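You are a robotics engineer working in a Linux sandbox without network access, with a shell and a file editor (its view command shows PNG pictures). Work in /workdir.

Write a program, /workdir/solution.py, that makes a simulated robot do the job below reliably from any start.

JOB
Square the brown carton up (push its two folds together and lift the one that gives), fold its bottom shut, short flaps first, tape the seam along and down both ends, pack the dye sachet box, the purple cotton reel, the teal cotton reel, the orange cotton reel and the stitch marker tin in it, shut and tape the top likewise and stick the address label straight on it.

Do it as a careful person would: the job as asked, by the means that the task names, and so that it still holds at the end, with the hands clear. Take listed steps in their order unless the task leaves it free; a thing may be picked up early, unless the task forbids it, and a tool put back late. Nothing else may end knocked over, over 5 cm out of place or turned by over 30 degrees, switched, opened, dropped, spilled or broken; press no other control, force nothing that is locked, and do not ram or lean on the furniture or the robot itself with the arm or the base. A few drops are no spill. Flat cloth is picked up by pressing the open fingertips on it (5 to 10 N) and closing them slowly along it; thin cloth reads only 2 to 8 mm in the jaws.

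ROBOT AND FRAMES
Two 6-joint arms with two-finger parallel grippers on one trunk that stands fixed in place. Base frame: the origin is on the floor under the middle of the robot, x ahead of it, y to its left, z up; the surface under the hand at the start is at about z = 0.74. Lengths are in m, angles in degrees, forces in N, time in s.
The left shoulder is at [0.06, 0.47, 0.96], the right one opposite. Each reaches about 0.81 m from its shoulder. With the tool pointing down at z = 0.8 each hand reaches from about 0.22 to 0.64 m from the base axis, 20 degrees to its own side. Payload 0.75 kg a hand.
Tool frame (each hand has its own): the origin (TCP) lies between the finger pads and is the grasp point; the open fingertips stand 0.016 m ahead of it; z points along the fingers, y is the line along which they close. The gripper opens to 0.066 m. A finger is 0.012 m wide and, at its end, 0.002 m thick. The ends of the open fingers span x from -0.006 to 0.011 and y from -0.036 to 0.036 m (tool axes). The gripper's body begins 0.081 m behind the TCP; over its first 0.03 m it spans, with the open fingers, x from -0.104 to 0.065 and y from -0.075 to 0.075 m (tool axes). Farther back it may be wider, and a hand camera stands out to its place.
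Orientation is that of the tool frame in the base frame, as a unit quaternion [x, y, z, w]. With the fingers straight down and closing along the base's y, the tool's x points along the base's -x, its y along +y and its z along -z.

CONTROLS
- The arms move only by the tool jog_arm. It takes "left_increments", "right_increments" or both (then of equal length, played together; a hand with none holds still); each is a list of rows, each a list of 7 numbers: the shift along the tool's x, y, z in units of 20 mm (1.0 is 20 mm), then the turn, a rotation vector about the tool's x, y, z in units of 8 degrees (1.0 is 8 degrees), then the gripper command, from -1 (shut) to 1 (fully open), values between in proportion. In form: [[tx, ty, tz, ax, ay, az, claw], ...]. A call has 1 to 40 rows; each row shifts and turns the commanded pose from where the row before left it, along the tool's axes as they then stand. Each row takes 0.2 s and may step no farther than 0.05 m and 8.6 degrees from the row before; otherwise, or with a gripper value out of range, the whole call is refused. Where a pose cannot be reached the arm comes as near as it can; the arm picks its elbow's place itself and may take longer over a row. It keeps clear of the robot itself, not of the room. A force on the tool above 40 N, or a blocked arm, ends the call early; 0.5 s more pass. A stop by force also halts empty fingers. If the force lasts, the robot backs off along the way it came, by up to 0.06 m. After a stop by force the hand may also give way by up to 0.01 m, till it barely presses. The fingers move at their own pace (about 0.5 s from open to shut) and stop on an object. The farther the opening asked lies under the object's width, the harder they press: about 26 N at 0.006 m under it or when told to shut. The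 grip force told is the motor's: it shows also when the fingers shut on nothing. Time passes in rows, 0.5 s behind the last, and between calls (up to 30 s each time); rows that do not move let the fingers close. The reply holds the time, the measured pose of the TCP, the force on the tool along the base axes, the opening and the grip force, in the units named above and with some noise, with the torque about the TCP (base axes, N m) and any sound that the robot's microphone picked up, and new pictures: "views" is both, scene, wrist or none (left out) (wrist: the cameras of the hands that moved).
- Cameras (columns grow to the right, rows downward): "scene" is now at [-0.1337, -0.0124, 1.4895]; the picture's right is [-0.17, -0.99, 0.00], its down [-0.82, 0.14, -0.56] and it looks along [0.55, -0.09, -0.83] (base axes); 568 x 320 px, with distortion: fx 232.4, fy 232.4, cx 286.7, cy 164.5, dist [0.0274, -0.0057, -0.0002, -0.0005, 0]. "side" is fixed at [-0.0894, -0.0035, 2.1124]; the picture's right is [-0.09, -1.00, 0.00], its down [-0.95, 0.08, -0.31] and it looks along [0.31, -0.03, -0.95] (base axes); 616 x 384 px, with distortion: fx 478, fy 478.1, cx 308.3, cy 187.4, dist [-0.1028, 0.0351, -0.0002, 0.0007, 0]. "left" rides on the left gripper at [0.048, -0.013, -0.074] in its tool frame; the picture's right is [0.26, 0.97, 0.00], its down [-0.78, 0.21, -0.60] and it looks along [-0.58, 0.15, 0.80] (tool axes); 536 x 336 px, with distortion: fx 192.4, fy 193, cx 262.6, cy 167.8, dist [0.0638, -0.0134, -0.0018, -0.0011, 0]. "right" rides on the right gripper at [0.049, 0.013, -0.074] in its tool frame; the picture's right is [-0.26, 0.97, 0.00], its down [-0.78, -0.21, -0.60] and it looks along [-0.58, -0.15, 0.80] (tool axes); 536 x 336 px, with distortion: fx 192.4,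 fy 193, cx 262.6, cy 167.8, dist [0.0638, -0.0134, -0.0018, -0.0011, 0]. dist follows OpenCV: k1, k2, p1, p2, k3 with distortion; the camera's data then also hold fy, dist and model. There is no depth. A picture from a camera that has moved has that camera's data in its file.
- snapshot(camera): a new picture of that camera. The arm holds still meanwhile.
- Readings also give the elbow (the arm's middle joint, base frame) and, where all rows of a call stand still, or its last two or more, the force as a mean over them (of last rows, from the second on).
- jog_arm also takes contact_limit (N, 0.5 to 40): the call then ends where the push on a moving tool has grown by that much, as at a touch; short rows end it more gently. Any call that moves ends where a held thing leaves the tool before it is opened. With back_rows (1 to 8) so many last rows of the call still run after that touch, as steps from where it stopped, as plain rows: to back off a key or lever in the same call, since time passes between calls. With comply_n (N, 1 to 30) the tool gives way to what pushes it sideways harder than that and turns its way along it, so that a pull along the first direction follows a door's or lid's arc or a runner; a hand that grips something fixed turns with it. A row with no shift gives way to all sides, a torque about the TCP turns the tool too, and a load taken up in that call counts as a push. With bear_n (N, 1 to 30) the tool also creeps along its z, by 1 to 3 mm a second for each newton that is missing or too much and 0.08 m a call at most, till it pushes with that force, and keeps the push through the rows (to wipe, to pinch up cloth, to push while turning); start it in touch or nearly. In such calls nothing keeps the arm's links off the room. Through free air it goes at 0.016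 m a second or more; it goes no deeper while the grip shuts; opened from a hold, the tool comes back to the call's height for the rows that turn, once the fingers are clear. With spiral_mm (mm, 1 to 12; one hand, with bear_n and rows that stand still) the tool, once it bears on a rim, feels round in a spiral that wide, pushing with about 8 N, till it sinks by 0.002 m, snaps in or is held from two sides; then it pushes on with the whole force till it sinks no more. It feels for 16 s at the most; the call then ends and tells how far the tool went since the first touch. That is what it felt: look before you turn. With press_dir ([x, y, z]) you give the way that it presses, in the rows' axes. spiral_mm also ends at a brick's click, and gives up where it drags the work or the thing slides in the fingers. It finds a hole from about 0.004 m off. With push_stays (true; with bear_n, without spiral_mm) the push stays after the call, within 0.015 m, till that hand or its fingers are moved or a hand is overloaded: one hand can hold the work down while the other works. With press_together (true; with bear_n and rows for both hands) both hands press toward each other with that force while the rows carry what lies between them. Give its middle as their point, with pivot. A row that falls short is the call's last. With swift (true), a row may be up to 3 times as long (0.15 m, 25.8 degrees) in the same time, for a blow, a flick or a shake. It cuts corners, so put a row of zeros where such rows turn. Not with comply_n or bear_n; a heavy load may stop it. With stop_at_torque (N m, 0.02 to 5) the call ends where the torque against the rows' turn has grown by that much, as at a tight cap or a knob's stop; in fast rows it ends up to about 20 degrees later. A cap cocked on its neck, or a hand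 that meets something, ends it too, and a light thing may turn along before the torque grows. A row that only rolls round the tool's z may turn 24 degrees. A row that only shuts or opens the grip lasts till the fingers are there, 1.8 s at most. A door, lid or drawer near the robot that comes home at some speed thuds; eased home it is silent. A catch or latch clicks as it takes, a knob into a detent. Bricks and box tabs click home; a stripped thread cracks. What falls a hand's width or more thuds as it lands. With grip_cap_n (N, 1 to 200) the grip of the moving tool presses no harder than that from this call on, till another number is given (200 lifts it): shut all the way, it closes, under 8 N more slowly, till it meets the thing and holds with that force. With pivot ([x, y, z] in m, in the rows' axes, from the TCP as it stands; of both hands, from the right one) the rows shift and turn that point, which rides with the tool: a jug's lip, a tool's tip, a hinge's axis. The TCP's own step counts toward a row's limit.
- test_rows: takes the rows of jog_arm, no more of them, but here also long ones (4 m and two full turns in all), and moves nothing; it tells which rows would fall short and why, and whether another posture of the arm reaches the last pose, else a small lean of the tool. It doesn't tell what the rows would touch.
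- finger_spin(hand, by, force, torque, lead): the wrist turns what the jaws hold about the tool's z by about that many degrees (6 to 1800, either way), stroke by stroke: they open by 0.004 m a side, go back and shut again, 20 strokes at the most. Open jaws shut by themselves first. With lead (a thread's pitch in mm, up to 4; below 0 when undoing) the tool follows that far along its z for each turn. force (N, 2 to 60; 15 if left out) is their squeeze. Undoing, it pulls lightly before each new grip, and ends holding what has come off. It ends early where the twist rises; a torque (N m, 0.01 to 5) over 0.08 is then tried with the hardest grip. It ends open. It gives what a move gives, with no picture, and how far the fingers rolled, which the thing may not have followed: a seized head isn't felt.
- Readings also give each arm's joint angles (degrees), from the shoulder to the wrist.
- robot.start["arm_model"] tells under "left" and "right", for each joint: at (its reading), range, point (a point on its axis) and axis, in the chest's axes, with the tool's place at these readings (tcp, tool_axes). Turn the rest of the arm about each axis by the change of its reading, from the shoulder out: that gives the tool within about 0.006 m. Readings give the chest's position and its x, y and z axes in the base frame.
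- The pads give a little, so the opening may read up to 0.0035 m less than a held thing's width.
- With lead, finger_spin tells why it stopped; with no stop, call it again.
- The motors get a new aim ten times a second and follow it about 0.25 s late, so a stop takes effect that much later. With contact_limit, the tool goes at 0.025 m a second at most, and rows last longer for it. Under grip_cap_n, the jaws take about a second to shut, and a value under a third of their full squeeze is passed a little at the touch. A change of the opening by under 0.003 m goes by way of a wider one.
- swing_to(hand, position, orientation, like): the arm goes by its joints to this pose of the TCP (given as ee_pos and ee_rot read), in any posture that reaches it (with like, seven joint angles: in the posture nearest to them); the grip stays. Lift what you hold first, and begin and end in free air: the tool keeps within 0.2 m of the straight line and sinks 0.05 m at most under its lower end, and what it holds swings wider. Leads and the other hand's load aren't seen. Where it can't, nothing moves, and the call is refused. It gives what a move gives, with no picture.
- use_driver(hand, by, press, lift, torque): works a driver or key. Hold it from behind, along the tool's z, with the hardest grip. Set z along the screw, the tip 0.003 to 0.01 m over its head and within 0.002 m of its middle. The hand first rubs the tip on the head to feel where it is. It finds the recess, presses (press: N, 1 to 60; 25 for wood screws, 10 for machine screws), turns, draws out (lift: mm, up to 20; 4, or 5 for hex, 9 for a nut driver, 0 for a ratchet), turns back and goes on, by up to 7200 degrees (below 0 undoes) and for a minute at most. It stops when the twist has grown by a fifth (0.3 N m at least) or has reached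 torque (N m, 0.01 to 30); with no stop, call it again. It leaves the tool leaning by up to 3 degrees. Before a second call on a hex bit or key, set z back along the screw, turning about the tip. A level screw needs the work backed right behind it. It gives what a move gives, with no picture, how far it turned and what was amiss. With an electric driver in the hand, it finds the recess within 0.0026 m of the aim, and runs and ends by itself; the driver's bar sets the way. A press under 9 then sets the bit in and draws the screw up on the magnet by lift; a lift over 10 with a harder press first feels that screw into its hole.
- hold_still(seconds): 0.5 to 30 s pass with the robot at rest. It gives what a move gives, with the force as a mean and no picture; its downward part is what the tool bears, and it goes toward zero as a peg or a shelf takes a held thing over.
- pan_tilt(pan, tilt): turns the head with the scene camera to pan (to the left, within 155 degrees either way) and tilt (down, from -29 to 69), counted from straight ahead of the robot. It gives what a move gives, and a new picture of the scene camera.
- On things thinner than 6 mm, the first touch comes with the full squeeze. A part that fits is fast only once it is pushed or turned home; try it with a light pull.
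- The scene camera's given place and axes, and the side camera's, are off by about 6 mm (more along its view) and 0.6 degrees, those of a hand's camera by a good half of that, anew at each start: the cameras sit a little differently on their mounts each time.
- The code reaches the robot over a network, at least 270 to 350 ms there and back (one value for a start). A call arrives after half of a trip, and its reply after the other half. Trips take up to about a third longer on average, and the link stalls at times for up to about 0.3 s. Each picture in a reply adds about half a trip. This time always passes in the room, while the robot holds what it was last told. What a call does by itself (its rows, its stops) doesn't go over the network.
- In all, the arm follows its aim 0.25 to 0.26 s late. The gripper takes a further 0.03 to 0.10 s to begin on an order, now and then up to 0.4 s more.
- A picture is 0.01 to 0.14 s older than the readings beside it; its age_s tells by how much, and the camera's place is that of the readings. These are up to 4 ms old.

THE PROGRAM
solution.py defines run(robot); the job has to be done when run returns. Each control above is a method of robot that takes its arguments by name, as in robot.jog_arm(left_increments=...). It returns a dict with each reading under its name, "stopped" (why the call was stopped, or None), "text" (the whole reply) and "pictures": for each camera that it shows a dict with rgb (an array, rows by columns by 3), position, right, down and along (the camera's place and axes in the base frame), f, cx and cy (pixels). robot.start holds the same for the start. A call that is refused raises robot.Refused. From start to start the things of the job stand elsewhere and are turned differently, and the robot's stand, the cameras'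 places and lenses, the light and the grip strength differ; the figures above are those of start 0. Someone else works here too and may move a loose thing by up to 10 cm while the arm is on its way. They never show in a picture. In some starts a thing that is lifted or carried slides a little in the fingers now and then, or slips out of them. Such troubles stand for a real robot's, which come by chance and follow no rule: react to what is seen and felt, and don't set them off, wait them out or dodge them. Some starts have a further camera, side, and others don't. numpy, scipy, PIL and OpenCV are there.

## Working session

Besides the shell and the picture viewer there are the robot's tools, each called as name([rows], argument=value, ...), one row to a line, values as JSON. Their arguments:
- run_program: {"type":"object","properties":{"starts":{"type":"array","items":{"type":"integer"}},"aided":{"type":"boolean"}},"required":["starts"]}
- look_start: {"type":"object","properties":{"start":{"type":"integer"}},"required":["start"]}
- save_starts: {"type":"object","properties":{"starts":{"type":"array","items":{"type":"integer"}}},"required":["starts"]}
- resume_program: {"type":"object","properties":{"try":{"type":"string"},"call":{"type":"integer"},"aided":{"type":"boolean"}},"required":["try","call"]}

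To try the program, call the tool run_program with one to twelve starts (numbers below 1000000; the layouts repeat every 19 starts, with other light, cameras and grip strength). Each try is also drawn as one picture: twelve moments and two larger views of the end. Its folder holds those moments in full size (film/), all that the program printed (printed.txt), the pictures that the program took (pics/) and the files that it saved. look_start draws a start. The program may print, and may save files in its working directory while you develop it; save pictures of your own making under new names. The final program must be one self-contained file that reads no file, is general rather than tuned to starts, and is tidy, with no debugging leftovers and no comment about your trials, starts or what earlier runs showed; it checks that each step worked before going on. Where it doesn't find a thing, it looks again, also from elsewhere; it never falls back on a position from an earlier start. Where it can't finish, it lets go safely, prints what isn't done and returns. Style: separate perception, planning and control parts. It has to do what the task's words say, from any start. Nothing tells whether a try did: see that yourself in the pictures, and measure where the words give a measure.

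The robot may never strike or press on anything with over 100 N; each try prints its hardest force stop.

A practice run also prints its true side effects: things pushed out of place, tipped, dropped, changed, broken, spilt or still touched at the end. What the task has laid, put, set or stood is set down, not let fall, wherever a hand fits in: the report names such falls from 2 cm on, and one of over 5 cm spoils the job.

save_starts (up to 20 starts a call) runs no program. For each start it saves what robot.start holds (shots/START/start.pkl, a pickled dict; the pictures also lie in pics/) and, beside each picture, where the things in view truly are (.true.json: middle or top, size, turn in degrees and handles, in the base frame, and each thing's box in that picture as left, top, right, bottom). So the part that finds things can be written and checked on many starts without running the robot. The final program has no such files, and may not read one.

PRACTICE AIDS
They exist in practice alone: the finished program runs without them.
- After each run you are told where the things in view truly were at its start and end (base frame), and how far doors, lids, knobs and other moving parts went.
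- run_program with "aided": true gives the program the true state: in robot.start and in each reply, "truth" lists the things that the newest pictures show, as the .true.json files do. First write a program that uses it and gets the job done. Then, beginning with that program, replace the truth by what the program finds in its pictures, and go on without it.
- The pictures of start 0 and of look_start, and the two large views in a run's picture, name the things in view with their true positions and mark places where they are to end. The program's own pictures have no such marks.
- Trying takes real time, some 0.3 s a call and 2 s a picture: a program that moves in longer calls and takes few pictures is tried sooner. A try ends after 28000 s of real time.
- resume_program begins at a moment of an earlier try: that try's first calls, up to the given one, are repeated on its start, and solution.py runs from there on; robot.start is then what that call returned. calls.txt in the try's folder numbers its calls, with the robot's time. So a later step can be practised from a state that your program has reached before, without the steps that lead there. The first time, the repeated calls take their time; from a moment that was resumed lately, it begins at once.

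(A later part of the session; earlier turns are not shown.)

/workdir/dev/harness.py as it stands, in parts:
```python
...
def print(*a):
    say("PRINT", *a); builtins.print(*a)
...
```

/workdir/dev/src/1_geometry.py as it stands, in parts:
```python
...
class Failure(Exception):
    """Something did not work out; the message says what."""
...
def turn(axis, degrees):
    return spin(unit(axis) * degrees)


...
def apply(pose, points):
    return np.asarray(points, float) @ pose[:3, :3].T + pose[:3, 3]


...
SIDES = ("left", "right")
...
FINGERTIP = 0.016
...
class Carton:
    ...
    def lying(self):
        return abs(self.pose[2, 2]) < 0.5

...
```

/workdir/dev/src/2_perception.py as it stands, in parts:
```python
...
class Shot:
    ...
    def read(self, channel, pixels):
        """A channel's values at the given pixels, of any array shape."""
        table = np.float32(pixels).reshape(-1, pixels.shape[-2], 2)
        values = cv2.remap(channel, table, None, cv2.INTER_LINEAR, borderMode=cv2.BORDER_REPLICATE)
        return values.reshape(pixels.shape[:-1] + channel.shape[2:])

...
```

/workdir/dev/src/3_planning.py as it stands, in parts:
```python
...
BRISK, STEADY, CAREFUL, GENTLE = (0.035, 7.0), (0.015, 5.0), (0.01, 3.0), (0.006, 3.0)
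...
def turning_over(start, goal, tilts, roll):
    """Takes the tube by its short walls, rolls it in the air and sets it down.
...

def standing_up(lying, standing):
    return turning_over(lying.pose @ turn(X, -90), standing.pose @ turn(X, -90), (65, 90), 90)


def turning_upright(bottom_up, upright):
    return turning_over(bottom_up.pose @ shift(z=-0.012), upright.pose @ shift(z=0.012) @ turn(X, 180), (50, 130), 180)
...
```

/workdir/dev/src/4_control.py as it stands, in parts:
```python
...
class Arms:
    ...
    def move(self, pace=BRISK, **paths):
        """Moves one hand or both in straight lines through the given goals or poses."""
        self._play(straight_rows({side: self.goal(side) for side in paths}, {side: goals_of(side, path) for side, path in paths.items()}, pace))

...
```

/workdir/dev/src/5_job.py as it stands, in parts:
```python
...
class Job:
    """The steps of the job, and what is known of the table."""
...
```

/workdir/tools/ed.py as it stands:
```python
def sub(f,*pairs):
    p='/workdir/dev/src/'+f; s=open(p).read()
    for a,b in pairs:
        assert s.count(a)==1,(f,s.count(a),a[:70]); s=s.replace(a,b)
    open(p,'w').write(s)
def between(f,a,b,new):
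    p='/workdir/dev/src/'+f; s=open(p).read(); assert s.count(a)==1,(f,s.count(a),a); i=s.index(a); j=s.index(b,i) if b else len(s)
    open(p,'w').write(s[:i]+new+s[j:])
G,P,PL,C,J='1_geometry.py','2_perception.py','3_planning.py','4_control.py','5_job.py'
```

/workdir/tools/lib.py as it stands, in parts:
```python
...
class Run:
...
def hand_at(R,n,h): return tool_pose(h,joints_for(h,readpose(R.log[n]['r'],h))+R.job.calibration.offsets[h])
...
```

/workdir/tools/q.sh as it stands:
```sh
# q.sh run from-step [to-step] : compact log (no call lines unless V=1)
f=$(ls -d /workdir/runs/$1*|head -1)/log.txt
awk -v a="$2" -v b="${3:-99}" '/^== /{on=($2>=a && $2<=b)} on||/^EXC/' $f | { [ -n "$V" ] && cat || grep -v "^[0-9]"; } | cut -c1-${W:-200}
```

```bash
cd /workdir; cat tools/mk.py; cat dev/harness.py; cat dev/x_fine.py; cat runs/083_start11/calls.txt | sed -n 130,150p | cut -c1-150
```

```text
# mk.py [final] [stop=N] [watch=scene|both] [from=RUN:STEP] [extra=file] -> solution.py
import sys,glob,pickle,base64,py_compile
o=dict(a.split('=') if '=' in a else (a,1) for a in sys.argv[1:])
src=''.join(open(f).read() for f in sorted(glob.glob('/workdir/dev/src/[1-5]_*.py')))
if 'final' in o: src=''.join(l for l in src.splitlines(True) if '#DEV' not in l)
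else:
    st=None
    if 'from' in o:
        r,k=o['from'].split(':'); run=glob.glob(f'/workdir/runs/{r}*')[0]; D=pickle.load(open(run+'/log.pkl','rb')); m=dict(k=99,n=D['log'][-1]['n'],name='end',job=D['job']) if k=='end' else D['marks'][int(k)]
        st=base64.b64encode(pickle.dumps(m)).decode(); print('resume',run.split('/')[-1],'call',m['n'],'step',m['name'])
    src+=open('/workdir/dev/harness.py').read()+f"\nSTOP={o.get('stop',99)}\nTRIES={o.get('tries',6)}\nWATCH={o.get('watch')!r}\nSTATE={st!r}\n"
    if 'extra' in o: src+=open(o['extra']).read()
open('/workdir/solution.py','w').write(src); py_compile.compile('/workdir/solution.py',doraise=True)


# ---- development harness (not part of the final program) ----
import pickle, base64, traceback, sys, time as _time, builtins
np.set_printoptions(precision=4, suppress=True, linewidth=220)
_LOG = open("log.txt", "w")
def say(*a):
    _LOG.write(" ".join(str(x) for x in a) + "\n"); _LOG.flush()
def _pack(o):
    if isinstance(o, (_Rec,)): return None
    if isinstance(o, dict): return {k: _pack(v) for k, v in o.items() if k != "pictures"}
    if isinstance(o, (list, tuple, set)): return type(o)(_pack(v) for v in o)
    if type(o).__name__ in globals() and hasattr(o, "__dict__"): return {"__c": type(o).__name__, "d": _pack(vars(o))}
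    return o
def _unpack(o):
    if isinstance(o, dict) and "__c" in o:
        x = object.__new__(globals()[o["__c"]]); x.__dict__.update(_unpack(o["d"])); return x
    if isinstance(o, dict): return {k: _unpack(v) for k, v in o.items()}
    if isinstance(o, (list, tuple, set)): return type(o)(_unpack(v) for v in o)
    return o
def _carton(T):
    o = [n[13:].replace(" flap", "").replace("bottom", "B").replace("top", "T").replace(" wall", "W").replace("front", "f").replace("back", "b").replace("left", "l").replace("right", "r").replace(" ", "") + "=%.0f" % t["now"] for n, t in T.items() if n.startswith("brown carton ") and "now" in t and abs(t["now"]) > 1.5]
    c, i = T.get("brown carton"), T.get("brown carton inside")
    return (f"in {i['top']} yaw {i['yaw']} " if i else "") + (f"tilt {c['tilt']} " if c else "") + " ".join(sorted(o))
class _Rec:
    def __init__(s, robot, n):
        s.robot, s.start, s.Refused, s.n, s.log, s.job, s.last = robot, robot.start, robot.Refused, n, [], None, robot.start
    def __getattr__(s, name):
        def call(**kw):
            if WATCH and name == "jog_arm": kw.setdefault("views", WATCH)
            s.n += 1
            try: r = getattr(s.robot, name)(**kw)
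            except s.Refused as e: say(s.n, "REFUSED", name, e); raise
            s.last = r
            f = sys._getframe(1); where = []
            while f and len(where) < 2:
                if not f.f_code.co_qualname.startswith(("Arms", "run", "_", "<")) and "<" not in f.f_code.co_name: where.append(f"{f.f_code.co_name}:{f.f_lineno}")
                f = f.f_back
            pics = {c: dict(p, rgb=cv2.imencode(".png", p["rgb"])[1].tobytes()) for c, p in (r.get("pictures") or {}).items()}
            job = s.job
            s.log.append(dict(n=s.n, name=name, where=where, r={k: v for k, v in r.items() if k != "pictures"}, pics=pics,
                              cal=job and _pack(job.calibration), goal=job and {h: _pack(job.arms.goal(h)) for h in SIDES}))
            if ("survey" in str(where) or where[0].startswith("travel") or name == "snapshot" and not WATCH) and not r.get("stopped") and "out of reach" not in r["text"]: return r
            line = f"{s.n} t{r.get('time_s',0):.0f} {where[0] if where else ''} {name[:4]}"
            if name == "snapshot": line += " " + kw["camera"]
            for h in SIDES:
                if job and (h + "_increments" in kw or kw.get("hand") == h):
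                    job.arms.reading = r; p, g = job.arms.pose(h), job.arms.goal(h).pose
                    line += f" | {h[0]} {np.round(origin(p), 3)} e{np.round((origin(p) - origin(g)) * 1000).astype(int)} r{apart(p, g)[1]:.1f}"
                    if job.arms.goal(h).push.any(): line += f" F{np.round(r[h + '_wrist_force']).astype(int)} T{length(r[h + '_wrist_torque']):.2f}"
                    if job.arms.goal(h).opening < 0.065: line += f" o{r[h + '_opening']:.4f}"
            say(line)
            for l in r["text"].split("\n"):
                if not l.startswith(("time_s", "left_", "right_", "chest", "head", "left joints", "right joints", "stops so")) and l.strip() and l not in ("stopped: None", "taken"): say("    TEXT", l[:200])
            T = {t["name"]: t for t in r.get("truth", [])}
            if pics and T and "survey" not in str(where) and _carton(T) not in ("", getattr(s, "_said", None)): s._said = _carton(T); say("      TRUE", s._said)
            return r
        call.__name__ = name
        return call
def print(*a):
    say("PRINT", *a); builtins.print(*a)
def run(robot):
    state = _unpack(pickle.loads(base64.b64decode(STATE))) if STATE else None
    rec = _Rec(robot, state["n"] if state else 0); marks = {}
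    if state:
        job = state["job"]; job.arms.robot = rec; job.arms.reading = robot.start
        for k, v in vars(Job(rec)).items(): job.__dict__.setdefault(k, v)
    else: job = Job(rec)
    rec.job = job
    try:
        for k, (name, step) in enumerate(job.steps() + [("end", lambda: None)]):
            if state and k < state["k"]: continue
            marks[k] = dict(k=k, n=rec.n, name=name, job=_pack(job))
            if k >= STOP: break
            say(f"== {k} {name} (call {rec.n})"); job.persist(step, TRIES)
        if "extra" in globals():
            extra(job); marks[99] = dict(k=99, n=rec.n, name="extra", job=_pack(job))
    except Exception as e:
        say("EXC", type(e).__name__, str(e)[:130], "@", " ".join(f"{x.name}:{x.lineno}" for x in traceback.extract_tb(e.__traceback__)[2:]))
    finally:
        pickle.dump(dict(log=rec.log, marks=marks, job=_pack(job)), open("log.pkl", "wb"))
def gun_state(job):
    if not job.arms.robot.start.get("truth"): return say("   >>", job.arms.sounds)
    job.look("right"); g = {t["name"]: t for t in job.arms.robot.last.get("truth", [])}.get("red tape gun")
    if not g: return say("   >>", job.arms.sounds)
    d = np.array(g["handles"][0]) - g["centre"]; G0 = job.arms.pose("right") @ inverse(job.gun_grip)
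    def res(x):
        G = spin(x) @ G0
        return np.r_[(G[:3, :3] @ [-0.0934, -0.017, 0] - d) * 1000, np.degrees(np.arccos(np.clip(G[2, 2], -1, 1))) - g["tilt"], wrap(heading(G) - g["yaw"]) * np.hypot(G[0, 0], G[1, 0]) * 0.5]
    G = spin(least_squares(res, np.zeros(3) + 0.1).x) @ G0; G[:3, 3] = np.array(g["centre"])
    i = {t["name"]: t for t in job.arms.robot.last.get("truth", [])}.get("brown carton inside")
    L = inverse(job.carton.rim) @ G; B = inverse(job.carton.rim) @ G0
    say("   >> roller", np.round(apply(L, GUN_ROLLER) * 1000).astype(int), "believed", np.round(apply(B, GUN_ROLLER) * 1000).astype(int), "lean %.0f" % np.degrees(np.arctan2(L[0, 0], -L[2, 0])), job.arms.sounds)
CALL_ROWS = 14
_wg = wall_goals
def wall_goals(stages):
    return {s: [replace(g, opening=0.036) for g in p] for s, p in _wg(stages).items()}
130 261.8 s snapshot
131 262.2 s snapshot
132 262.7 s snapshot
133 269.8 s jog_arm
134 271.2 s jog_arm
135 273.1 s jog_arm
136 273.4 s snapshot
137 276.7 s jog_arm
138 285.6 s jog_arm
139 288.1 s jog_arm
140 289.9 s jog_arm
141 291.8 s jog_arm
142 293.9 s jog_arm
143 295.9 s jog_arm
144 299.7 s jog_arm
145 303.5 s jog_arm
146 305.6 s jog_arm
147 309.2 s jog_arm
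148 309.5 s snapshot
149 309.9 s snapshot
150 310.4 s snapshot
```

```bash
cd /workdir; cat > dev/x_fine.py <<'E'
CALL_ROWS = 5
E
python3 tools/mk.py tries=1 stop=3 watch=both from=083_start11:2 extra=dev/x_fine.py; V=1 tools/q.sh 083_start11 2 2 | head -30 | cut -c1-220
```

```text
resume 083_start11 call 132 step stand it on its top
== 2 stand it on its top (call 132)
134 t271 approach:1965 jog_ | l [ 0.34  -0.018  0.874] e[-2  0  0] r0.4 o0.0360 | r [ 0.33  -0.338  0.875] e[-1  0  1] r0.2 o0.0357
135 t273 approach:1966 jog_ | l [ 0.339 -0.033  0.826] e[-2  0  2] r0.3 o0.0360 | r [ 0.33  -0.324  0.824] e[-1  0 -1] r0.2 o0.0357
      before in 1.000 around 0.13
137 t277 turn_over:2233 jog_ | l [ 0.32  -0.064  0.855] e[-21 -15  10] r2.6 F[ 8 -6 -8] T0.22 o0.0360 | r [ 0.326 -0.298  0.845] e[-6 10  1] r2.0 F[ 6 -2 -8] T0.34 o0.0357
138 t286 turn_over:2236 jog_ | l [0.324 0.111 0.982] e[-16 -12   2] r35.4 F[0 0 4] T0.26 o0.0360 | r [ 0.326 -0.111  0.981] e[-14  12   1] r35.3 F[2 1 4] T0.30 o0.0357
139 t288 turn_over:2236 jog_ | l [0.324 0.111 0.981] e[-16 -12   1] r2.4 F[-3  1  4] T0.21 o0.0360 | r [ 0.325 -0.111  0.98 ] e[-15  12   0] r2.4 F[-2 -1  4] T0.29 o0.0357
      slack 6.0 12.2
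PRINT Trying again: the carton has slipped from the fingers.
   @ stand_up:2247 turn_over:2239
140 t290 let_go:1978 jog_ | l [0.324 0.111 0.981] e[-16 -12   1] r2.3 F[ 1 -1  1] T0.14 o0.0500
141 t292 let_go:1978 jog_ | r [ 0.325 -0.111  0.98 ] e[-15  12   0] r2.5 F[0 0 1] T0.21 o0.0498
142 t294 let_go:1982 jog_ | l [0.339 0.139 1.063] e[-1  1  3] r0.3 o0.0500
143 t296 let_go:1982 jog_ | r [ 0.34  -0.138  1.061] e[0 0 1] r0.3 o0.0498
146 t306 look_at:2103 jog_ | l [0.299 0.581 1.063] e[-1  1  3] r0.6 | r [ 0.299 -0.579  1.06 ] e[-1  1  0] r0.2
      confirm in 0.555 around 0.33 19 0.70
      confirm in 1.000 around 0.14 179 0.96
   carton [ 0.3253 -0.1482  0.8138] -90.4 70.8 [0. 0. 0. 0.]
152 t319 approach:1965 jog_ | l [0.325 0.012 0.87 ] e[-1  0 -1] r0.2 o0.0360 | r [ 0.325 -0.308  0.87 ] e[ 0  1 -1] r0.3 o0.0357
153 t320 approach:1966 jog_ | l [ 0.325 -0.003  0.821] e[-1  1  0] r0.1 o0.0360 | r [ 0.323 -0.294  0.821] e[-2 -1  0] r0.2 o0.0357
      before in 1.000 around 0.14
155 t324 turn_over:2233 jog_ | l [ 0.309 -0.031  0.85 ] e[-17 -13   9] r2.0 F[ 4 -5 -8] T0.12 o0.0360 | r [ 0.319 -0.269  0.842] e[-6  9  1] r2.0 F[ 6 -1 -9] T0.31 o0.0357
156 t333 turn_over:2236 jog_ | l [0.324 0.111 0.981] e[-16 -12   1] r10.2 F[-1  0  2] T0.12 o0.0360 | r [ 0.325 -0.111  0.98 ] e[-15  12   0] r10.1 F[-4 -2  3] T0.09 o0.0357
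157 t334 turn_over:2236 jog_ | l [0.324 0.111 0.98 ] e[-16 -12   0] r2.3 F[-2  1  2] T0.10 o0.0360 | r [ 0.325 -0.111  0.98 ] e[-15  12   0] r2.4 F[-2 -1  4] T0.23 o0.0357
      slack 6.0 12.0
PRINT Trying again: the carton has slipped from the fingers.
   @ stand_up:2247 turn_over:2239
158 t336 let_go:1978 jog_ | l [0.325 0.111 0.98 ] e[-15 -12   0] r2.3 F[-3  2  3] T0.13 o0.0500
159 t338 let_go:1978 jog_ | r [ 0.325 -0.111  0.979] e[-15  12  -1] r2.6 F[-4 -1  2] T0.28 o0.0498
160 t340 let_go:1982 jog_ | l [0.339 0.137 1.061] e[-1 -1  1] r0.3 o0.0500
```

resume_program(try="083_start11", call=132, aided=true)

```text
start 11: the program ran to its end; ended at 305 s after 20 calls; force stops 0; side effects: none; picture: runs/084_start11/film.png
truly, at the start (base frame, m): brown carton middle [0.362, -0.177, 0.742], turned -84.0 degrees; dye sachet box middle [0.53, 0.242, 0.755], turned -79.0 degrees; brown carton inside top [0.318, -0.182, 0.818], turned -84.0 degrees; purple cotton reel middle [0.271, 0.013, 0.761], turned 67.0 degrees; teal cotton reel middle [0.408, 0.294, 0.761], turned -115.0 degrees; orange cotton reel middle [0.369, 0.082, 0.761], turned -10.0 degrees; stitch marker tin middle [0.37, 0.16, 0.753], turned -8.0 degrees; address label middle [0.485, 0.098, 0.815], turned -108.0 degrees; label feeder middle [0.509, 0.09, 0.777], turned -108.0 degrees; brown carton left wall middle [0.358, -0.143, 0.748], turned to 2.0 degrees (shut 90.0, open 0.0); brown carton left bottom flap middle [0.273, -0.152, 0.748], turned to 0.0 degrees (shut 90.0, open 0.0); brown carton front bottom flap middle [0.274, -0.187, 0.742], turned to 0.0 degrees (shut 90.0, open 0.0); brown carton left top flap middle [0.442, -0.133, 0.748], turned to 0.0 degrees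 (shut 90.0, open 0.0); brown carton front top flap middle [0.45, -0.167, 0.742], turned to 0.0 degrees (shut 90.0, open 0.0); brown carton back wall middle [0.379, -0.326, 0.751], turned to 178.0 degrees (shut 90.0, open 0.0); brown carton back bottom flap middle [0.29, -0.336, 0.751], turned to 0.0 degrees (shut 90.0, open 0.0)
truly, at the end (base frame, m): brown carton middle [0.318, -0.119, 0.742], turned -89.0 degrees; dye sachet box middle [0.53, 0.242, 0.755], turned -79.0 degrees; brown carton inside top [0.274, -0.12, 0.818], turned -89.0 degrees; purple cotton reel middle [0.447, 0.222, 0.761], turned 82.0 degrees; teal cotton reel middle [0.408, 0.294, 0.761], turned -115.0 degrees; orange cotton reel middle [0.471, 0.327, 0.761], turned -56.0 degrees; stitch marker tin middle [0.369, 0.192, 0.753], turned 23.0 degrees; address label middle [0.485, 0.098, 0.815], turned -108.0 degrees; brown carton back wall middle [0.319, -0.168, 0.887], turned to 109.3 degrees (shut 90.0, open 0.0); brown carton back top flap middle [0.408, -0.167, 0.887], turned to 0.1 degrees (shut 90.0, open 0.0); brown carton back bottom flap middle [0.23, -0.17, 0.887], turned to 0.1 degrees (shut 90.0, open 0.0); brown carton left wall middle [0.317, -0.032, 0.815], turned to 70.7 degrees (shut 90.0, open 0.0); brown carton left top flap middle [0.402, -0.031, 0.815], turned to 0.0 degrees (shut 90.0, open 0.0); brown carton left bottom flap middle [0.232, -0.033, 0.815], turned to 0.0 degrees (shut 90.0, open 0.0); brown carton right bottom flap middle [0.235, -0.256, 0.814], turned to 0.1 degrees (shut 90.0, open 0.0); brown carton front top flap middle [0.407, -0.118, 0.742], turned to 0.1 degrees (shut 90.0, open 0.0)
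truly, parts that move: brown carton left wall turns from 90 (shut) to 0 (open) degrees: 2 at the start, 2 to 135 on the way, 70.7 at the end; brown carton left bottom flap turns from 90 (shut) to 0 (open) degrees: 0 at the start, 0 to 0 on the way, 0 at the end; brown carton front bottom flap turns from 90 (shut) to 0 (open) degrees: 0 at the start, 0 to 0.1 on the way, 0.1 at the end; brown carton left top flap turns from 90 (shut) to 0 (open) degrees: 0 at the start, 0 to 0 on the way, 0 at the end; brown carton front top flap turns from 90 (shut) to 0 (open) degrees: 0 at the start, 0 to 0.1 on the way, 0.1 at the end; brown carton back wall turns from 90 (shut) to 0 (open) degrees: 178 at the start, 45 to 178 on the way, 109.3 at the end; brown carton back bottom flap turns from 90 (shut) to 0 (open) degrees: 0 at the start, 0 to 0.1 on the way, 0.1 at the end; brown carton back top flap turns from 90 (shut) to 0 (open) degrees: 0 at the start, 0 to 0.1 on the way, 0.1 at the end
```

```bash
cd /workdir; V=1 tools/q.sh 084_start11 2 2 | cut -c1-200 | head -32; cat tools/v.py
```

```text
== 2 stand it on its top (call 132)
137 t273 approach:1965 jog_ | l [ 0.341 -0.017  0.874] e[-1  2  0] r0.3 o0.0360 | r [ 0.329 -0.338  0.873] e[-2  0 -2] r0.3 o0.0357
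      TRUE in [0.289, -0.164, 0.818] yaw -92.0 tilt 0 bW=100 lW=80 rW=80
138 t276 approach:1966 jog_ | l [ 0.341 -0.033  0.826] e[0 1 2] r0.3 o0.0360 | r [ 0.329 -0.323  0.824] e[-2  1 -1] r0.5 o0.0357
139 t0 look:1992 snap scene
      before in 1.000 around 0.13
140 t278 turn_over:2233 jog_ | l [ 0.338 -0.05   0.827] e[ -2  -1 -18] r0.2 F[-3  8  2] T0.10 o0.0360 | r [ 0.333 -0.308  0.823] e[  1   1 -21] r0.1 F[ 4 -5 -2] T0.31 o0.0357
      TRUE in [0.289, -0.163, 0.818] yaw -92.0 tilt 0 bW=100 lW=80 rW=80
141 t280 turn_over:2233 jog_ | l [ 0.319 -0.064  0.845] e[-22 -15   1] r2.5 F[ 5 -5 -7] T0.13 o0.0360 | r [ 0.326 -0.298  0.835] e[-6 11 -9] r2.0 F[ 5 -1 -7] T0.28 o0.0357
      TRUE in [0.27, -0.137, 0.842] yaw -92.0 tilt 11 bW=124 lW=56 rW=56
142 t282 turn_over:2233 jog_ | l [ 0.317 -0.064  0.854] e[-23 -15  10] r2.8 F[ 6 -8 -8] T0.19 o0.0360 | r [ 0.326 -0.297  0.845] e[-6 11  1] r2.2 F[ 6 -1 -8] T0.32 o0.0357
      TRUE in [0.272, -0.132, 0.839] yaw -90.0 tilt 11 bW=125 lW=55 rW=55
143 t284 turn_over:2236 jog_ | l [ 0.316 -0.068  0.921] e[ -24 -191  -59] r93.9 F[ 1  0 -6] T0.21 o0.0360 | r [ 0.324 -0.293  0.912] e[ -16 -170  -68] r92.5 F[-1  0 -6] T0.25 o0.0357
      TRUE in [0.274, -0.123, 0.827] yaw -90.0 tilt 5 bW=108 lW=72 rW=72
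144 t287 turn_over:2236 jog_ | l [ 0.318 -0.03   0.946] e[ -22 -153  -34] r93.5 F[ 7 -9 -4] T0.22 o0.0360 | r [ 0.325 -0.251  0.94 ] e[ -15 -128  -40] r92.8 F[ 0  0 -6] T0.31 o0.0357
      TRUE in [0.274, -0.12, 0.818] yaw -89.0 tilt 0 bW=109 lW=71 rW=71
145 t289 turn_over:2236 jog_ | l [0.321 0.019 0.963] e[ -19 -104  -17] r93.6 F[ 6 -8 -4] T0.22 o0.0360 | r [ 0.326 -0.201  0.961] e[-14 -78 -19] r93.2 F[-3 -2 -4] T0.32 o0.0357
      TRUE in [0.274, -0.12, 0.818] yaw -89.0 tilt 0 bW=109 lW=71
146 t291 turn_over:2236 jog_ | l [0.323 0.069 0.98 ] e[-17 -54   0] r93.4 F[ 6 -6 -4] T0.23 o0.0360 | r [ 0.326 -0.151  0.975] e[-14 -28  -5] r92.9 F[-6 -5  1] T0.29 o0.0357
147 t294 turn_over:2236 jog_ | l [0.325 0.11  0.989] e[-15 -13   9] r92.5 F[ 0 -1  4] T0.18 o0.0360 | r [ 0.325 -0.111  0.99 ] e[-15  12  10] r92.4 F[1 2 4] T0.27 o0.0357
148 t296 turn_over:2236 jog_ | l [0.324 0.11  0.981] e[-16 -13   1] r85.4 F[ 1 -2  3] T0.20 o0.0360 | r [ 0.326 -0.111  0.982] e[-14  12   2] r85.6 F[2 1 3] T0.30 o0.0357
149 t298 turn_over:2236 jog_ | l [0.324 0.11  0.98 ] e[-16 -13   0] r60.0 F[ 0 -1  0] T0.24 o0.0360 | r [ 0.325 -0.111  0.981] e[-15  12   1] r60.3 F[-1  0  4] T0.31 o0.0357
150 t300 turn_over:2236 jog_ | l [0.324 0.111 0.98 ] e[-16 -12   0] r35.1 F[-2  0  3] T0.19 o0.0360 | r [ 0.325 -0.111  0.981] e[-15  12   1] r34.9 F[0 1 1] T0.05 o0.0357
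151 t303 turn_over:2236 jog_ | l [0.324 0.111 0.98 ] e[-16 -12   0] r15.1 F[-1 -1  0] T0.09 o0.0360 | r [ 0.325 -0.111  0.98 ] e[-15  12   0] r14.7 F[-4 -2  3] T0.11 o0.0357
152 t305 turn_over:2236 jog_ | l [0.324 0.111 0.98 ] e[-16 -12   0] r2.3 F[0 0 1] T0.11 o0.0360 | r [ 0.325 -0.111  0.98 ] e[-15  12   0] r2.4 F[-2 -2  3] T0.18 o0.0357
      slack 6.0 12.1
EXC Failure the carton has slipped from the fingers @ stand_up:2247 turn_over:2239
# v.py run first last [cams|none] [n] : log lines and a montage
exec(open('/workdir/tools/lib.py').read())
a=sys.argv[1:]; R=Run(a[0]); lo=int(a[1]) if len(a)>1 else 0; hi=int(a[2]) if len(a)>2 else 9999
on=lo==0
for l in open(R.dir+'/log.txt'):
    w=l.split(' ')[0]
    if w.isdigit(): on=lo<=int(w)<=hi
    if (on and not(" snap " in l and len(a)>3) and not (os.environ.get("Q") and l[0].isdigit())) or l.startswith('EXC'): print(l.rstrip()[:200])
cams=a[3].split(',') if len(a)>3 else ['none']
S=R.shots(lo,hi,cams); N=int(a[4]) if len(a)>4 else 12
if len(S)>N: S=[S[i] for i in np.linspace(0,len(S)-1,N).round().astype(int)]
ims=[]
for s in S:
    im=s.rgb
    if s.name in('scene','side'):
        P=np.array([0.36,-0.1,0.85]); u=s.project(P); k=200/(s.focal[0]/length(s.eye-P)*0.36)
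        im=cv2.warpAffine(im,np.array([[k,0,200-u[0]*k],[0,k,130-u[1]*k]]),(400,260),flags=cv2.INTER_CUBIC)
    else: im=cv2.resize(im,(400,251),interpolation=cv2.INTER_AREA)
    im=im.copy(); cv2.putText(im,f'{s.n} {s.name}',(3,14),0,0.5,(255,255,0),1); ims.append(im)
if ims: show(ims,4 if len(ims)>6 else 3)
```

```bash
cd /workdir; python3 tools/v.py 084_start11 139 144 scene,left 12 >/dev/null; cat > dev/x_fine.py <<'E'
CALL_ROWS = 5
_wg = wall_goals
def wall_goals(stages, slack=0.0):
    return {s: [replace(g, opening=0.066) for g in p] for s, p in _wg(stages, slack).items()}
E
python3 tools/mk.py tries=1 stop=3 watch=scene from=083_start11:2 extra=dev/x_fine.py
```

```text
resume 083_start11 call 132 step stand it on its top
```

View /workdir/view/a.png

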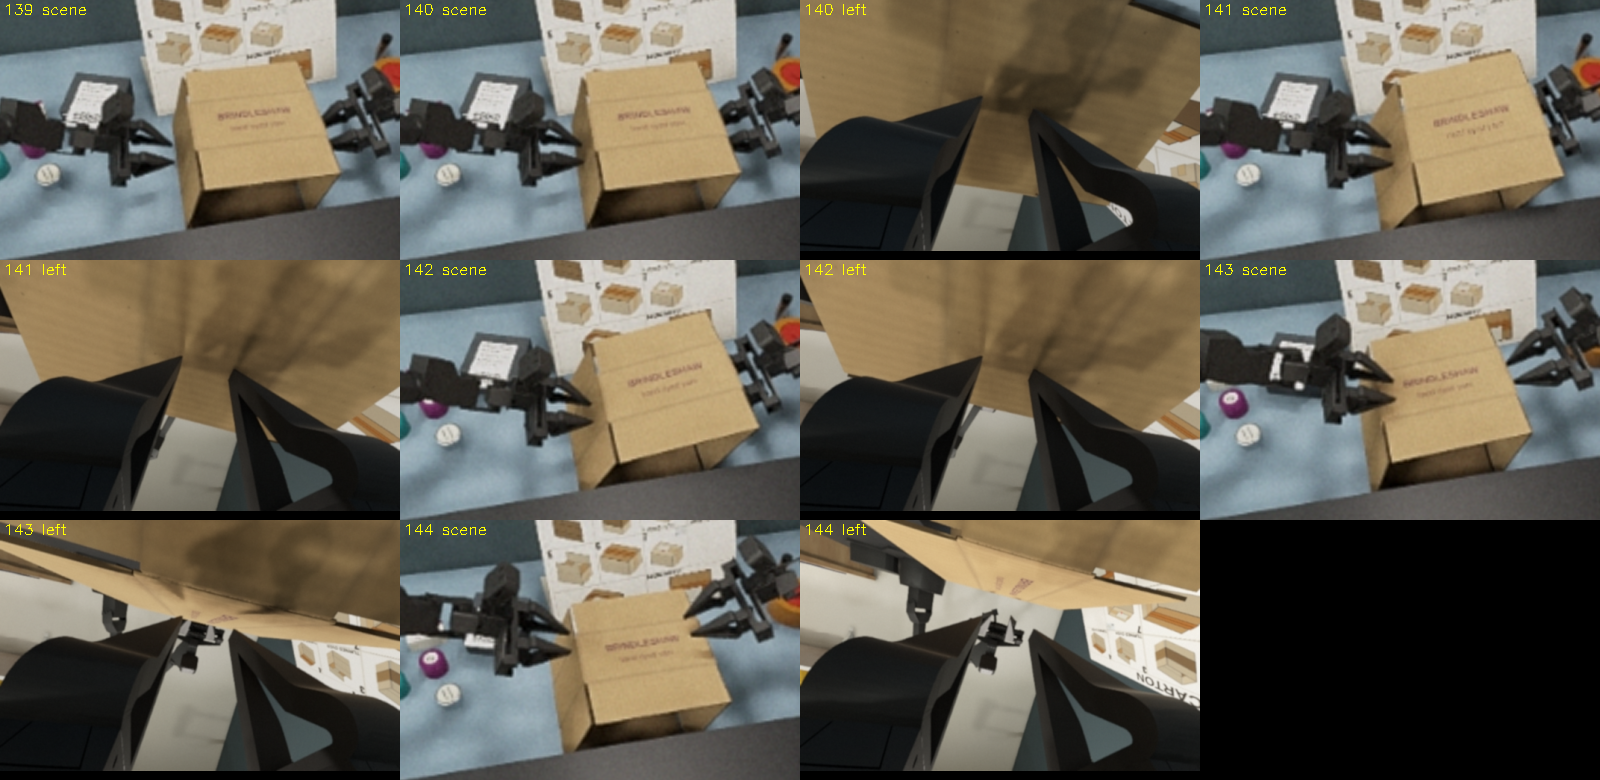

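resume_program(try="083_start11", call=132, aided=true)

```text
start 11: the program ran to its end; ended at 300 s after 20 calls; force stops 0; side effects: none; picture: runs/085_start11/film.png
truly, at the start (base frame, m): brown carton middle [0.362, -0.177, 0.742], turned -84.0 degrees; dye sachet box middle [0.53, 0.242, 0.755], turned -79.0 degrees; brown carton inside top [0.318, -0.182, 0.818], turned -84.0 degrees; purple cotton reel middle [0.271, 0.013, 0.761], turned 67.0 degrees; teal cotton reel middle [0.408, 0.294, 0.761], turned -115.0 degrees; orange cotton reel middle [0.369, 0.082, 0.761], turned -10.0 degrees; stitch marker tin middle [0.37, 0.16, 0.753], turned -8.0 degrees; address label middle [0.485, 0.098, 0.815], turned -108.0 degrees; label feeder middle [0.509, 0.09, 0.777], turned -108.0 degrees; brown carton left wall middle [0.358, -0.143, 0.748], turned to 2.0 degrees (shut 90.0, open 0.0); brown carton left bottom flap middle [0.273, -0.152, 0.748], turned to 0.0 degrees (shut 90.0, open 0.0); brown carton front bottom flap middle [0.274, -0.187, 0.742], turned to 0.0 degrees (shut 90.0, open 0.0); brown carton left top flap middle [0.442, -0.133, 0.748], turned to 0.0 degrees (shut 90.0, open 0.0); brown carton front top flap middle [0.45, -0.167, 0.742], turned to 0.0 degrees (shut 90.0, open 0.0); brown carton back wall middle [0.379, -0.326, 0.751], turned to 178.0 degrees (shut 90.0, open 0.0); brown carton back bottom flap middle [0.29, -0.336, 0.751], turned to 0.0 degrees (shut 90.0, open 0.0)
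truly, at the end (base frame, m): brown carton middle [0.328, -0.089, 0.742], turned -96.0 degrees; dye sachet box middle [0.53, 0.242, 0.755], turned -79.0 degrees; brown carton inside top [0.283, -0.084, 0.818], turned -96.0 degrees; purple cotton reel middle [0.447, 0.222, 0.761], turned 82.0 degrees; teal cotton reel middle [0.408, 0.294, 0.761], turned -115.0 degrees; orange cotton reel middle [0.471, 0.327, 0.761], turned -56.0 degrees; stitch marker tin middle [0.369, 0.192, 0.753], turned 23.0 degrees; address label middle [0.485, 0.098, 0.815], turned -108.0 degrees; brown carton back wall middle [0.322, -0.14, 0.886], turned to 110.4 degrees (shut 90.0, open 0.0); brown carton back bottom flap middle [0.234, -0.131, 0.886], turned to 0.0 degrees (shut 90.0, open 0.0); brown carton back top flap middle [0.411, -0.15, 0.886], turned to 0.1 degrees (shut 90.0, open 0.0); brown carton left wall middle [0.337, -0.003, 0.815], turned to 69.6 degrees (shut 90.0, open 0.0); brown carton left bottom flap middle [0.252, 0.005, 0.815], turned to 0.0 degrees (shut 90.0, open 0.0); brown carton left top flap middle [0.421, -0.012, 0.815], turned to 0.0 degrees (shut 90.0, open 0.0); brown carton right bottom flap middle [0.229, -0.217, 0.813], turned to 0.1 degrees (shut 90.0, open 0.0); brown carton right top flap middle [0.398, -0.234, 0.813], turned to 0.0 degrees (shut 90.0, open 0.0)
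truly, parts that move: brown carton left wall turns from 90 (shut) to 0 (open) degrees: 2 at the start, 2 to 79.9 on the way, 69.6 at the end; brown carton left bottom flap turns from 90 (shut) to 0 (open) degrees: 0 at the start, 0 to 0 on the way, 0 at the end; brown carton front bottom flap turns from 90 (shut) to 0 (open) degrees: 0 at the start, 0 to 0.6 on the way, 0.6 at the end; brown carton left top flap turns from 90 (shut) to 0 (open) degrees: 0 at the start, 0 to 0 on the way, 0 at the end; brown carton front top flap turns from 90 (shut) to 0 (open) degrees: 0 at the start, 0 to 0 on the way, 0 at the end; brown carton back wall turns from 90 (shut) to 0 (open) degrees: 178 at the start, 100.1 to 178 on the way, 110.4 at the end; brown carton back bottom flap turns from 90 (shut) to 0 (open) degrees: 0 at the start, 0 to 0 on the way, 0 at the end; brown carton right wall turns from 90 (shut) to 0 (open) degrees: 79.9 at the start, 55.1 to 79.9 on the way, 69.6 at the end
```

```bash
cd /workdir; cat > dev/x_fine.py <<'E'
_to = Job.turn_over
def turn_over(self, stages, turned):
    global CALL_ROWS
    approach, squeeze = map(wall_goals, stages[:2])
    self.approach(approach)
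    CALL_ROWS = 1
    self.arms.move(GENTLE, **squeeze)
    raise Failure("stop")
Job.turn_over = turn_over
E
python3 tools/mk.py tries=1 stop=3 watch=scene from=083_start11:2 extra=dev/x_fine.py
cat > tools/shear.py <<'E'
exec(open('/workdir/tools/lib.py').read())
R=Run(sys.argv[1])
for n,e in R.log.items():
    T={t['name']:t for t in e['r'].get('truth',[])}
    if e['name']=='jog_arm' and e['where'][0].startswith(('turn_over','approach')) and 'brown carton left wall' in T:
        H={h:hand_at(R,n,h) for h in SIDES}
        tips={h:apply(H[h],np.array([-0.006,0,FINGERTIP])) for h in SIDES}
        c=T.get('brown carton'); l=T['brown carton left wall']; r=T.get('brown carton right wall')
        print(n,'skew %.1f'%l['now'],'tilt',c and c['tilt'],'l tip-mid',np.round((tips['left']-l['centre'])*1000),'r',r and np.round((tips['right']-r['centre'])*1000),'tips z',np.round([tips[h][2]*1000 for h in SIDES]),'F',*(np.round(e['r'][h+'_wrist_force']) for h in SIDES))
E
```

```text
resume 083_start11 call 132 step stand it on its top
```

resume_program(try="083_start11", call=132, aided=true)

```text
start 11: the program ran to its end; ended at 287 s after 16 calls; force stops 0; side effects: yarn carton right is still touched; yarn carton left is still touched; picture: runs/086_start11/film.png
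truly, at the start (base frame, m): brown carton middle [0.362, -0.177, 0.742], turned -84.0 degrees; dye sachet box middle [0.53, 0.242, 0.755], turned -79.0 degrees; brown carton inside top [0.318, -0.182, 0.818], turned -84.0 degrees; purple cotton reel middle [0.271, 0.013, 0.761], turned 67.0 degrees; teal cotton reel middle [0.408, 0.294, 0.761], turned -115.0 degrees; orange cotton reel middle [0.369, 0.082, 0.761], turned -10.0 degrees; stitch marker tin middle [0.37, 0.16, 0.753], turned -8.0 degrees; address label middle [0.485, 0.098, 0.815], turned -108.0 degrees; label feeder middle [0.509, 0.09, 0.777], turned -108.0 degrees; brown carton left wall middle [0.358, -0.143, 0.748], turned to 2.0 degrees (shut 90.0, open 0.0); brown carton left bottom flap middle [0.273, -0.152, 0.748], turned to 0.0 degrees (shut 90.0, open 0.0); brown carton front bottom flap middle [0.274, -0.187, 0.742], turned to 0.0 degrees (shut 90.0, open 0.0); brown carton left top flap middle [0.442, -0.133, 0.748], turned to 0.0 degrees (shut 90.0, open 0.0); brown carton front top flap middle [0.45, -0.167, 0.742], turned to 0.0 degrees (shut 90.0, open 0.0); brown carton back wall middle [0.379, -0.326, 0.751], turned to 178.0 degrees (shut 90.0, open 0.0); brown carton back bottom flap middle [0.29, -0.336, 0.751], turned to 0.0 degrees (shut 90.0, open 0.0)
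truly, at the end (base frame, m): brown carton middle [0.318, -0.149, 0.765], turned -90.0 degrees; dye sachet box middle [0.53, 0.242, 0.755], turned -79.0 degrees; purple cotton reel middle [0.447, 0.222, 0.761], turned 82.0 degrees; teal cotton reel middle [0.408, 0.294, 0.761], turned -115.0 degrees; orange cotton reel middle [0.471, 0.327, 0.761], turned -56.0 degrees; stitch marker tin middle [0.369, 0.192, 0.753], turned 23.0 degrees; address label middle [0.485, 0.098, 0.815], turned -108.0 degrees; brown carton right wall middle [0.316, -0.287, 0.859], turned to 55.4 degrees (shut 90.0, open 0.0); brown carton left wall middle [0.317, -0.068, 0.814], turned to 55.4 degrees (shut 90.0, open 0.0); brown carton right top flap middle [0.401, -0.287, 0.86], turned to 0.0 degrees (shut 90.0, open 0.0); brown carton right bottom flap middle [0.231, -0.287, 0.857], turned to 0.1 degrees (shut 90.0, open 0.0); brown carton left bottom flap middle [0.232, -0.068, 0.813], turned to 0.0 degrees (shut 90.0, open 0.0); brown carton left top flap middle [0.402, -0.068, 0.816], turned to 0.0 degrees (shut 90.0, open 0.0); brown carton back wall middle [0.315, -0.206, 0.907], turned to 124.6 degrees (shut 90.0, open 0.0); brown carton back top flap middle [0.404, -0.206, 0.909], turned to 0.0 degrees (shut 90.0, open 0.0); brown carton back bottom flap middle [0.227, -0.206, 0.906], turned to 0.0 degrees (shut 90.0, open 0.0)
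truly, parts that move: brown carton left wall turns from 90 (shut) to 0 (open) degrees: 2 at the start, 2 to 79.9 on the way, 55.4 at the end; brown carton left bottom flap turns from 90 (shut) to 0 (open) degrees: 0 at the start, 0 to 0 on the way, 0 at the end; brown carton front bottom flap turns from 90 (shut) to 0 (open) degrees: 0 at the start, 0 to 0.7 on the way, 0.7 at the end; brown carton left top flap turns from 90 (shut) to 0 (open) degrees: 0 at the start, 0 to 0 on the way, 0 at the end; brown carton front top flap turns from 90 (shut) to 0 (open) degrees: 0 at the start, 0 to 0 on the way, 0 at the end; brown carton back wall turns from 90 (shut) to 0 (open) degrees: 178 at the start, 100.1 to 178 on the way, 124.6 at the end; brown carton back bottom flap turns from 90 (shut) to 0 (open) degrees: 0 at the start, 0 to 0 on the way, 0 at the end; brown carton right wall turns from 90 (shut) to 0 (open) degrees: 79.9 at the start, 55.3 to 79.9 on the way, 55.4 at the end
```

```bash
cd /workdir; python3 tools/shear.py 086
```

```text
134 skew 79.9 tilt 0 l tip-mid [ 3. 31. 54.] r [  1. -31.  57.] tips z [872. 874.] F [-3.  2.  3.] [ 1. -0.  3.]
135 skew 79.9 tilt 0 l tip-mid [ 3. 16.  7.] r [  2. -17.   5.] tips z [825. 822.] F [-5.  6.  5.] [-5. -1.  5.]
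136 skew 79.9 tilt 0 l tip-mid [ 4. 15.  4.] r [  2. -17.   5.] tips z [822. 822.] F [-5.  6.  3.] [-5.  0.  4.]
137 skew 79.9 tilt 0 l tip-mid [ 5. 10.  4.] r [  3. -11.   5.] tips z [822. 822.] F [-5.  6.  4.] [-1. -1.  2.]
138 skew 79.9 tilt 0 l tip-mid [4. 5. 5.] r [ 3. -7.  5.] tips z [823. 822.] F [-6.  7.  4.] [ 1. -1.  2.]
139 skew 79.9 tilt 0 l tip-mid [ 5. -0.  6.] r [ 3. -2.  5.] tips z [824. 822.] F [-5.  8.  5.] [ 0. -0. -1.]
140 skew 79.5 tilt 0 l tip-mid [ 4. -1.  5.] r [ 3. -1.  4.] tips z [823. 821.] F [-4.  9.  5.] [-0. -2. -0.]
141 skew 79.4 tilt 0 l tip-mid [ 4. -1.  5.] r [ 3. -1.  4.] tips z [823. 821.] F [-3.  7.  4.] [-1. -2. -1.]
142 skew 79.3 tilt 0 l tip-mid [ 4. -1.  5.] r [ 3. -1.  4.] tips z [823. 821.] F [-3.  9.  3.] [ 1. -5. -2.]
143 skew 76.5 tilt 0 l tip-mid [ 4. -1.  5.] r [ 3. -1.  4.] tips z [823. 821.] F [-1. 10.  3.] [ 1. -8. -1.]
144 skew 72.5 tilt 0 l tip-mid [ 3. -1.  5.] r [ 3. -1.  4.] tips z [823. 821.] F [-4. 15.  3.] [  2. -11.  -1.]
145 skew 56.9 tilt 9 l tip-mid [ 3. -4. 14.] r [ 15.  10. -21.] tips z [833. 828.] F [ 2. -3. -8.] [ 5. -0. -8.]
146 skew 55.4 tilt 11 l tip-mid [ 3. -9. 28.] r [ 10.   9. -20.] tips z [842. 833.] F [ 6. -6. -8.] [ 6. -1. -9.]
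147 skew 55.3 tilt 12 l tip-mid [  2. -11.  33.] r [ 10.   8. -18.] tips z [847. 839.] F [ 6. -7. -7.] [ 6. -1. -8.]
148 skew 55.4 tilt 12 l tip-mid [  1. -13.  37.] r [ 10.   6. -15.] tips z [852. 844.] F [ 7. -7. -7.] [ 5. -1. -8.]
```

```bash
cd /workdir
python3 - <<'E'
exec(open('/workdir/tools/ed.py').read())
sub(PL,('''def standing_up(lying, standing):
    return turning_over(lying.pose @ turn(X, -90), standing.pose @ turn(X, -90), (65, 90), 90)
''','''def standing_up(lying, standing):
    """The hands are offset along their walls, so that the squeeze squares the open tube instead of shearing it."""
    grip = turn(X, -90) @ turn(Y, (lying.skew - 90) / 3)
    return turning_over(lying.pose @ grip, standing.pose @ grip, (65, 90), 90)
'''))
E
cat > dev/x_fine.py <<'E'
CALL_ROWS = 4
E
python3 tools/mk.py tries=1 stop=3 watch=scene from=083_start11:2 extra=dev/x_fine.py
```

```text
resume 083_start11 call 132 step stand it on its top
```

resume_program(try="083_start11", call=132, aided=true)

```text
start 11: the program ran to its end; ended at 306 s after 26 calls; force stops 0; side effects: none; picture: runs/087_start11/film.png
truly, at the start (base frame, m): brown carton middle [0.362, -0.177, 0.742], turned -84.0 degrees; dye sachet box middle [0.53, 0.242, 0.755], turned -79.0 degrees; brown carton inside top [0.318, -0.182, 0.818], turned -84.0 degrees; purple cotton reel middle [0.271, 0.013, 0.761], turned 67.0 degrees; teal cotton reel middle [0.408, 0.294, 0.761], turned -115.0 degrees; orange cotton reel middle [0.369, 0.082, 0.761], turned -10.0 degrees; stitch marker tin middle [0.37, 0.16, 0.753], turned -8.0 degrees; address label middle [0.485, 0.098, 0.815], turned -108.0 degrees; label feeder middle [0.509, 0.09, 0.777], turned -108.0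 degrees; brown carton left wall middle [0.358, -0.143, 0.748], turned to 2.0 degrees (shut 90.0, open 0.0); brown carton left bottom flap middle [0.273, -0.152, 0.748], turned to 0.0 degrees (shut 90.0, open 0.0); brown carton front bottom flap middle [0.274, -0.187, 0.742], turned to 0.0 degrees (shut 90.0, open 0.0); brown carton left top flap middle [0.442, -0.133, 0.748], turned to 0.0 degrees (shut 90.0, open 0.0); brown carton front top flap middle [0.45, -0.167, 0.742], turned to 0.0 degrees (shut 90.0, open 0.0); brown carton back wall middle [0.379, -0.326, 0.751], turned to 178.0 degrees (shut 90.0, open 0.0); brown carton back bottom flap middle [0.29, -0.336, 0.751], turned to 0.0 degrees (shut 90.0, open 0.0)
truly, at the end (base frame, m): brown carton middle [0.327, 0.027, 0.785], turned -89.0 degrees; dye sachet box middle [0.53, 0.242, 0.755], turned -79.0 degrees; brown carton inside top [0.267, 0.013, 0.85], turned -89.0 degrees; purple cotton reel middle [0.447, 0.222, 0.761], turned 82.0 degrees; teal cotton reel middle [0.408, 0.294, 0.761], turned -115.0 degrees; orange cotton reel middle [0.471, 0.327, 0.761], turned -56.0 degrees; stitch marker tin middle [0.369, 0.192, 0.753], turned 23.0 degrees; address label middle [0.485, 0.098, 0.815], turned -108.0 degrees; brown carton back top flap middle [0.385, -0.053, 0.932], turned to 0.0 degrees (shut 90.0, open 0.0); brown carton back wall middle [0.298, -0.051, 0.914], turned to 110.4 degrees (shut 90.0, open 0.0); brown carton left wall middle [0.31, 0.097, 0.871], turned to 69.6 degrees (shut 90.0, open 0.0); brown carton left top flap middle [0.393, 0.095, 0.889], turned to 0.0 degrees (shut 90.0, open 0.0); brown carton right top flap middle [0.397, -0.124, 0.846], turned to 0.0 degrees (shut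 90.0, open 0.0); brown carton right wall middle [0.314, -0.122, 0.828], turned to 69.6 degrees (shut 90.0, open 0.0); brown carton left bottom flap middle [0.227, 0.099, 0.854], turned to 0.0 degrees (shut 90.0, open 0.0); brown carton back bottom flap middle [0.211, -0.049, 0.896], turned to 0.1 degrees (shut 90.0, open 0.0)
truly, parts that move: brown carton left wall turns from 90 (shut) to 0 (open) degrees: 2 at the start, 2 to 122.9 on the way, 69.6 at the end; brown carton left bottom flap turns from 90 (shut) to 0 (open) degrees: 0 at the start, 0 to 0 on the way, 0 at the end; brown carton front bottom flap turns from 90 (shut) to 0 (open) degrees: 0 at the start, 0 to 0 on the way, 0 at the end; brown carton left top flap turns from 90 (shut) to 0 (open) degrees: 0 at the start, 0 to 0 on the way, 0 at the end; brown carton front top flap turns from 90 (shut) to 0 (open) degrees: 0 at the start, 0 to 0 on the way, 0 at the end; brown carton back wall turns from 90 (shut) to 0 (open) degrees: 178 at the start, 57.1 to 178 on the way, 110.4 at the end; brown carton back bottom flap turns from 90 (shut) to 0 (open) degrees: 0 at the start, 0 to 0.1 on the way, 0.1 at the end; brown carton right wall turns from 90 (shut) to 0 (open) degrees: 79.9 at the start, 69.6 to 122.9 on the way, 69.6 at the end
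```

```bash
cd /workdir; python3 tools/shear.py 087 | cut -c1-130; tools/q.sh 087 2 2 | grep "slack\|carton \[\|EXC"
```

```text
138 skew 79.9 tilt 0 l tip-mid [ 3. 31. 47.] r [  0. -31.  63.] tips z [865. 880.] F [-0. -2.  2.] [0. 0. 3.]
139 skew 79.9 tilt 0 l tip-mid [ 4. 21. 13.] r [  1. -20.  25.] tips z [831. 842.] F [-5.  6.  5.] [-1. -0.  4.]
140 skew 79.9 tilt 0 l tip-mid [ 4. 17. -0.] r [ -1. -15.  11.] tips z [818. 828.] F [-4.  6.  4.] [-4. -0.  4.]
141 skew 79.9 tilt 0 l tip-mid [ 4. 16. -0.] r [  4. -16.  14.] tips z [818. 831.] F [-4.  5.  5.] [-3. -0. -6.]
143 skew 79.9 tilt 0 l tip-mid [3. 0. 1.] r [ 7. -3. 15.] tips z [819. 832.] F [-5. 10.  5.] [ 1. -4. -1.]
144 skew 80.0 tilt 0 l tip-mid [ 2. -0.  1.] r [ 7. -3. 16.] tips z [819. 833.] F [-8. 22.  6.] [ -3. -14.   3.]
145 skew 111.7 tilt 2 l tip-mid [ 2. -0.  1.] r [ 7.  3. 15.] tips z [842. 851.] F [ 8. -0. -9.] [ 6. -8. -8.]
146 skew 121.0 tilt 7 l tip-mid [  3.  -4. -10.] r [ 6.  5. 19.] tips z [898. 904.] F [ 5. -2. -8.] [-1. -4. -6.]
147 skew 122.9 tilt 26 l tip-mid [ 9. -3. -7.] r [-10.  13.  55.] tips z [933. 938.] F [ 6. -7. -6.] [ 0. -4. -7.]
148 skew 121.2 tilt 33 l tip-mid [10. -2. -5.] r [-20.  10.  66.] tips z [948. 953.] F [ 6. -6. -6.] [-0. -3. -3.]
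149 skew 121.4 tilt 30 l tip-mid [10. -1. -5.] r [-17.  10.  67.] tips z [962. 965.] F [ 6. -5. -5.] [-6. -6.  1.]
150 skew 120.9 tilt 29 l tip-mid [10. -1. -3.] r [-16.   9.  70.] tips z [978. 979.] F [ 6. -4. -4.] [-6. -6.  1.]
151 skew 122.4 tilt 26 l tip-mid [10. -1. -2.] r [-11.  11.  72.] tips z [991. 993.] F [ 6. -4. -3.] [-6. -7.  1.]
152 skew 121.8 tilt 28 l tip-mid [11.  1. -1.] r [-16.   7.  85.] tips z [989. 991.] F [0. 1. 3.] [ 2. -0.  3.]
153 skew 121.0 tilt 25 l tip-mid [10.  2. -0.] r [ 7.  5. 96.] tips z [987. 991.] F [1. 0. 1.] [-0. -0.  3.]
154 skew 79.6 tilt 22 l tip-mid [12. 10. 90.] r [ 12.  23. 171.] tips z [986. 989.] F [-0.  1.  2.] [1. 0. 2.]
155 skew 69.6 tilt 16 l tip-mid [ 16.   3. 113.] r [ 21.  26. 159.] tips z [985. 987.] F [ 3. -1.  0.] [2. 1. 1.]
156 skew 69.6 tilt 16 l tip-mid [ 17.   3. 112.] r [ 23.  26. 158.] tips z [983. 986.] F [1. 0. 3.] [2. 1. 1.]
157 skew 69.6 tilt 16 l tip-mid [ 17.   3. 110.] r [ 23.  26. 156.] tips z [981. 984.] F [ 1. -0.  1.] [-1.  1.  1.]
158 skew 69.6 tilt 16 l tip-mid [ 17.   3. 109.] r [ 23.  26. 156.] tips z [980. 984.] F [ 1. -1.  1.] [-2. -1.  2.]
      slack 3.2 11.2
EXC Failure the carton has slipped from the fingers @ stand_up:2249 turn_over:2241
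```

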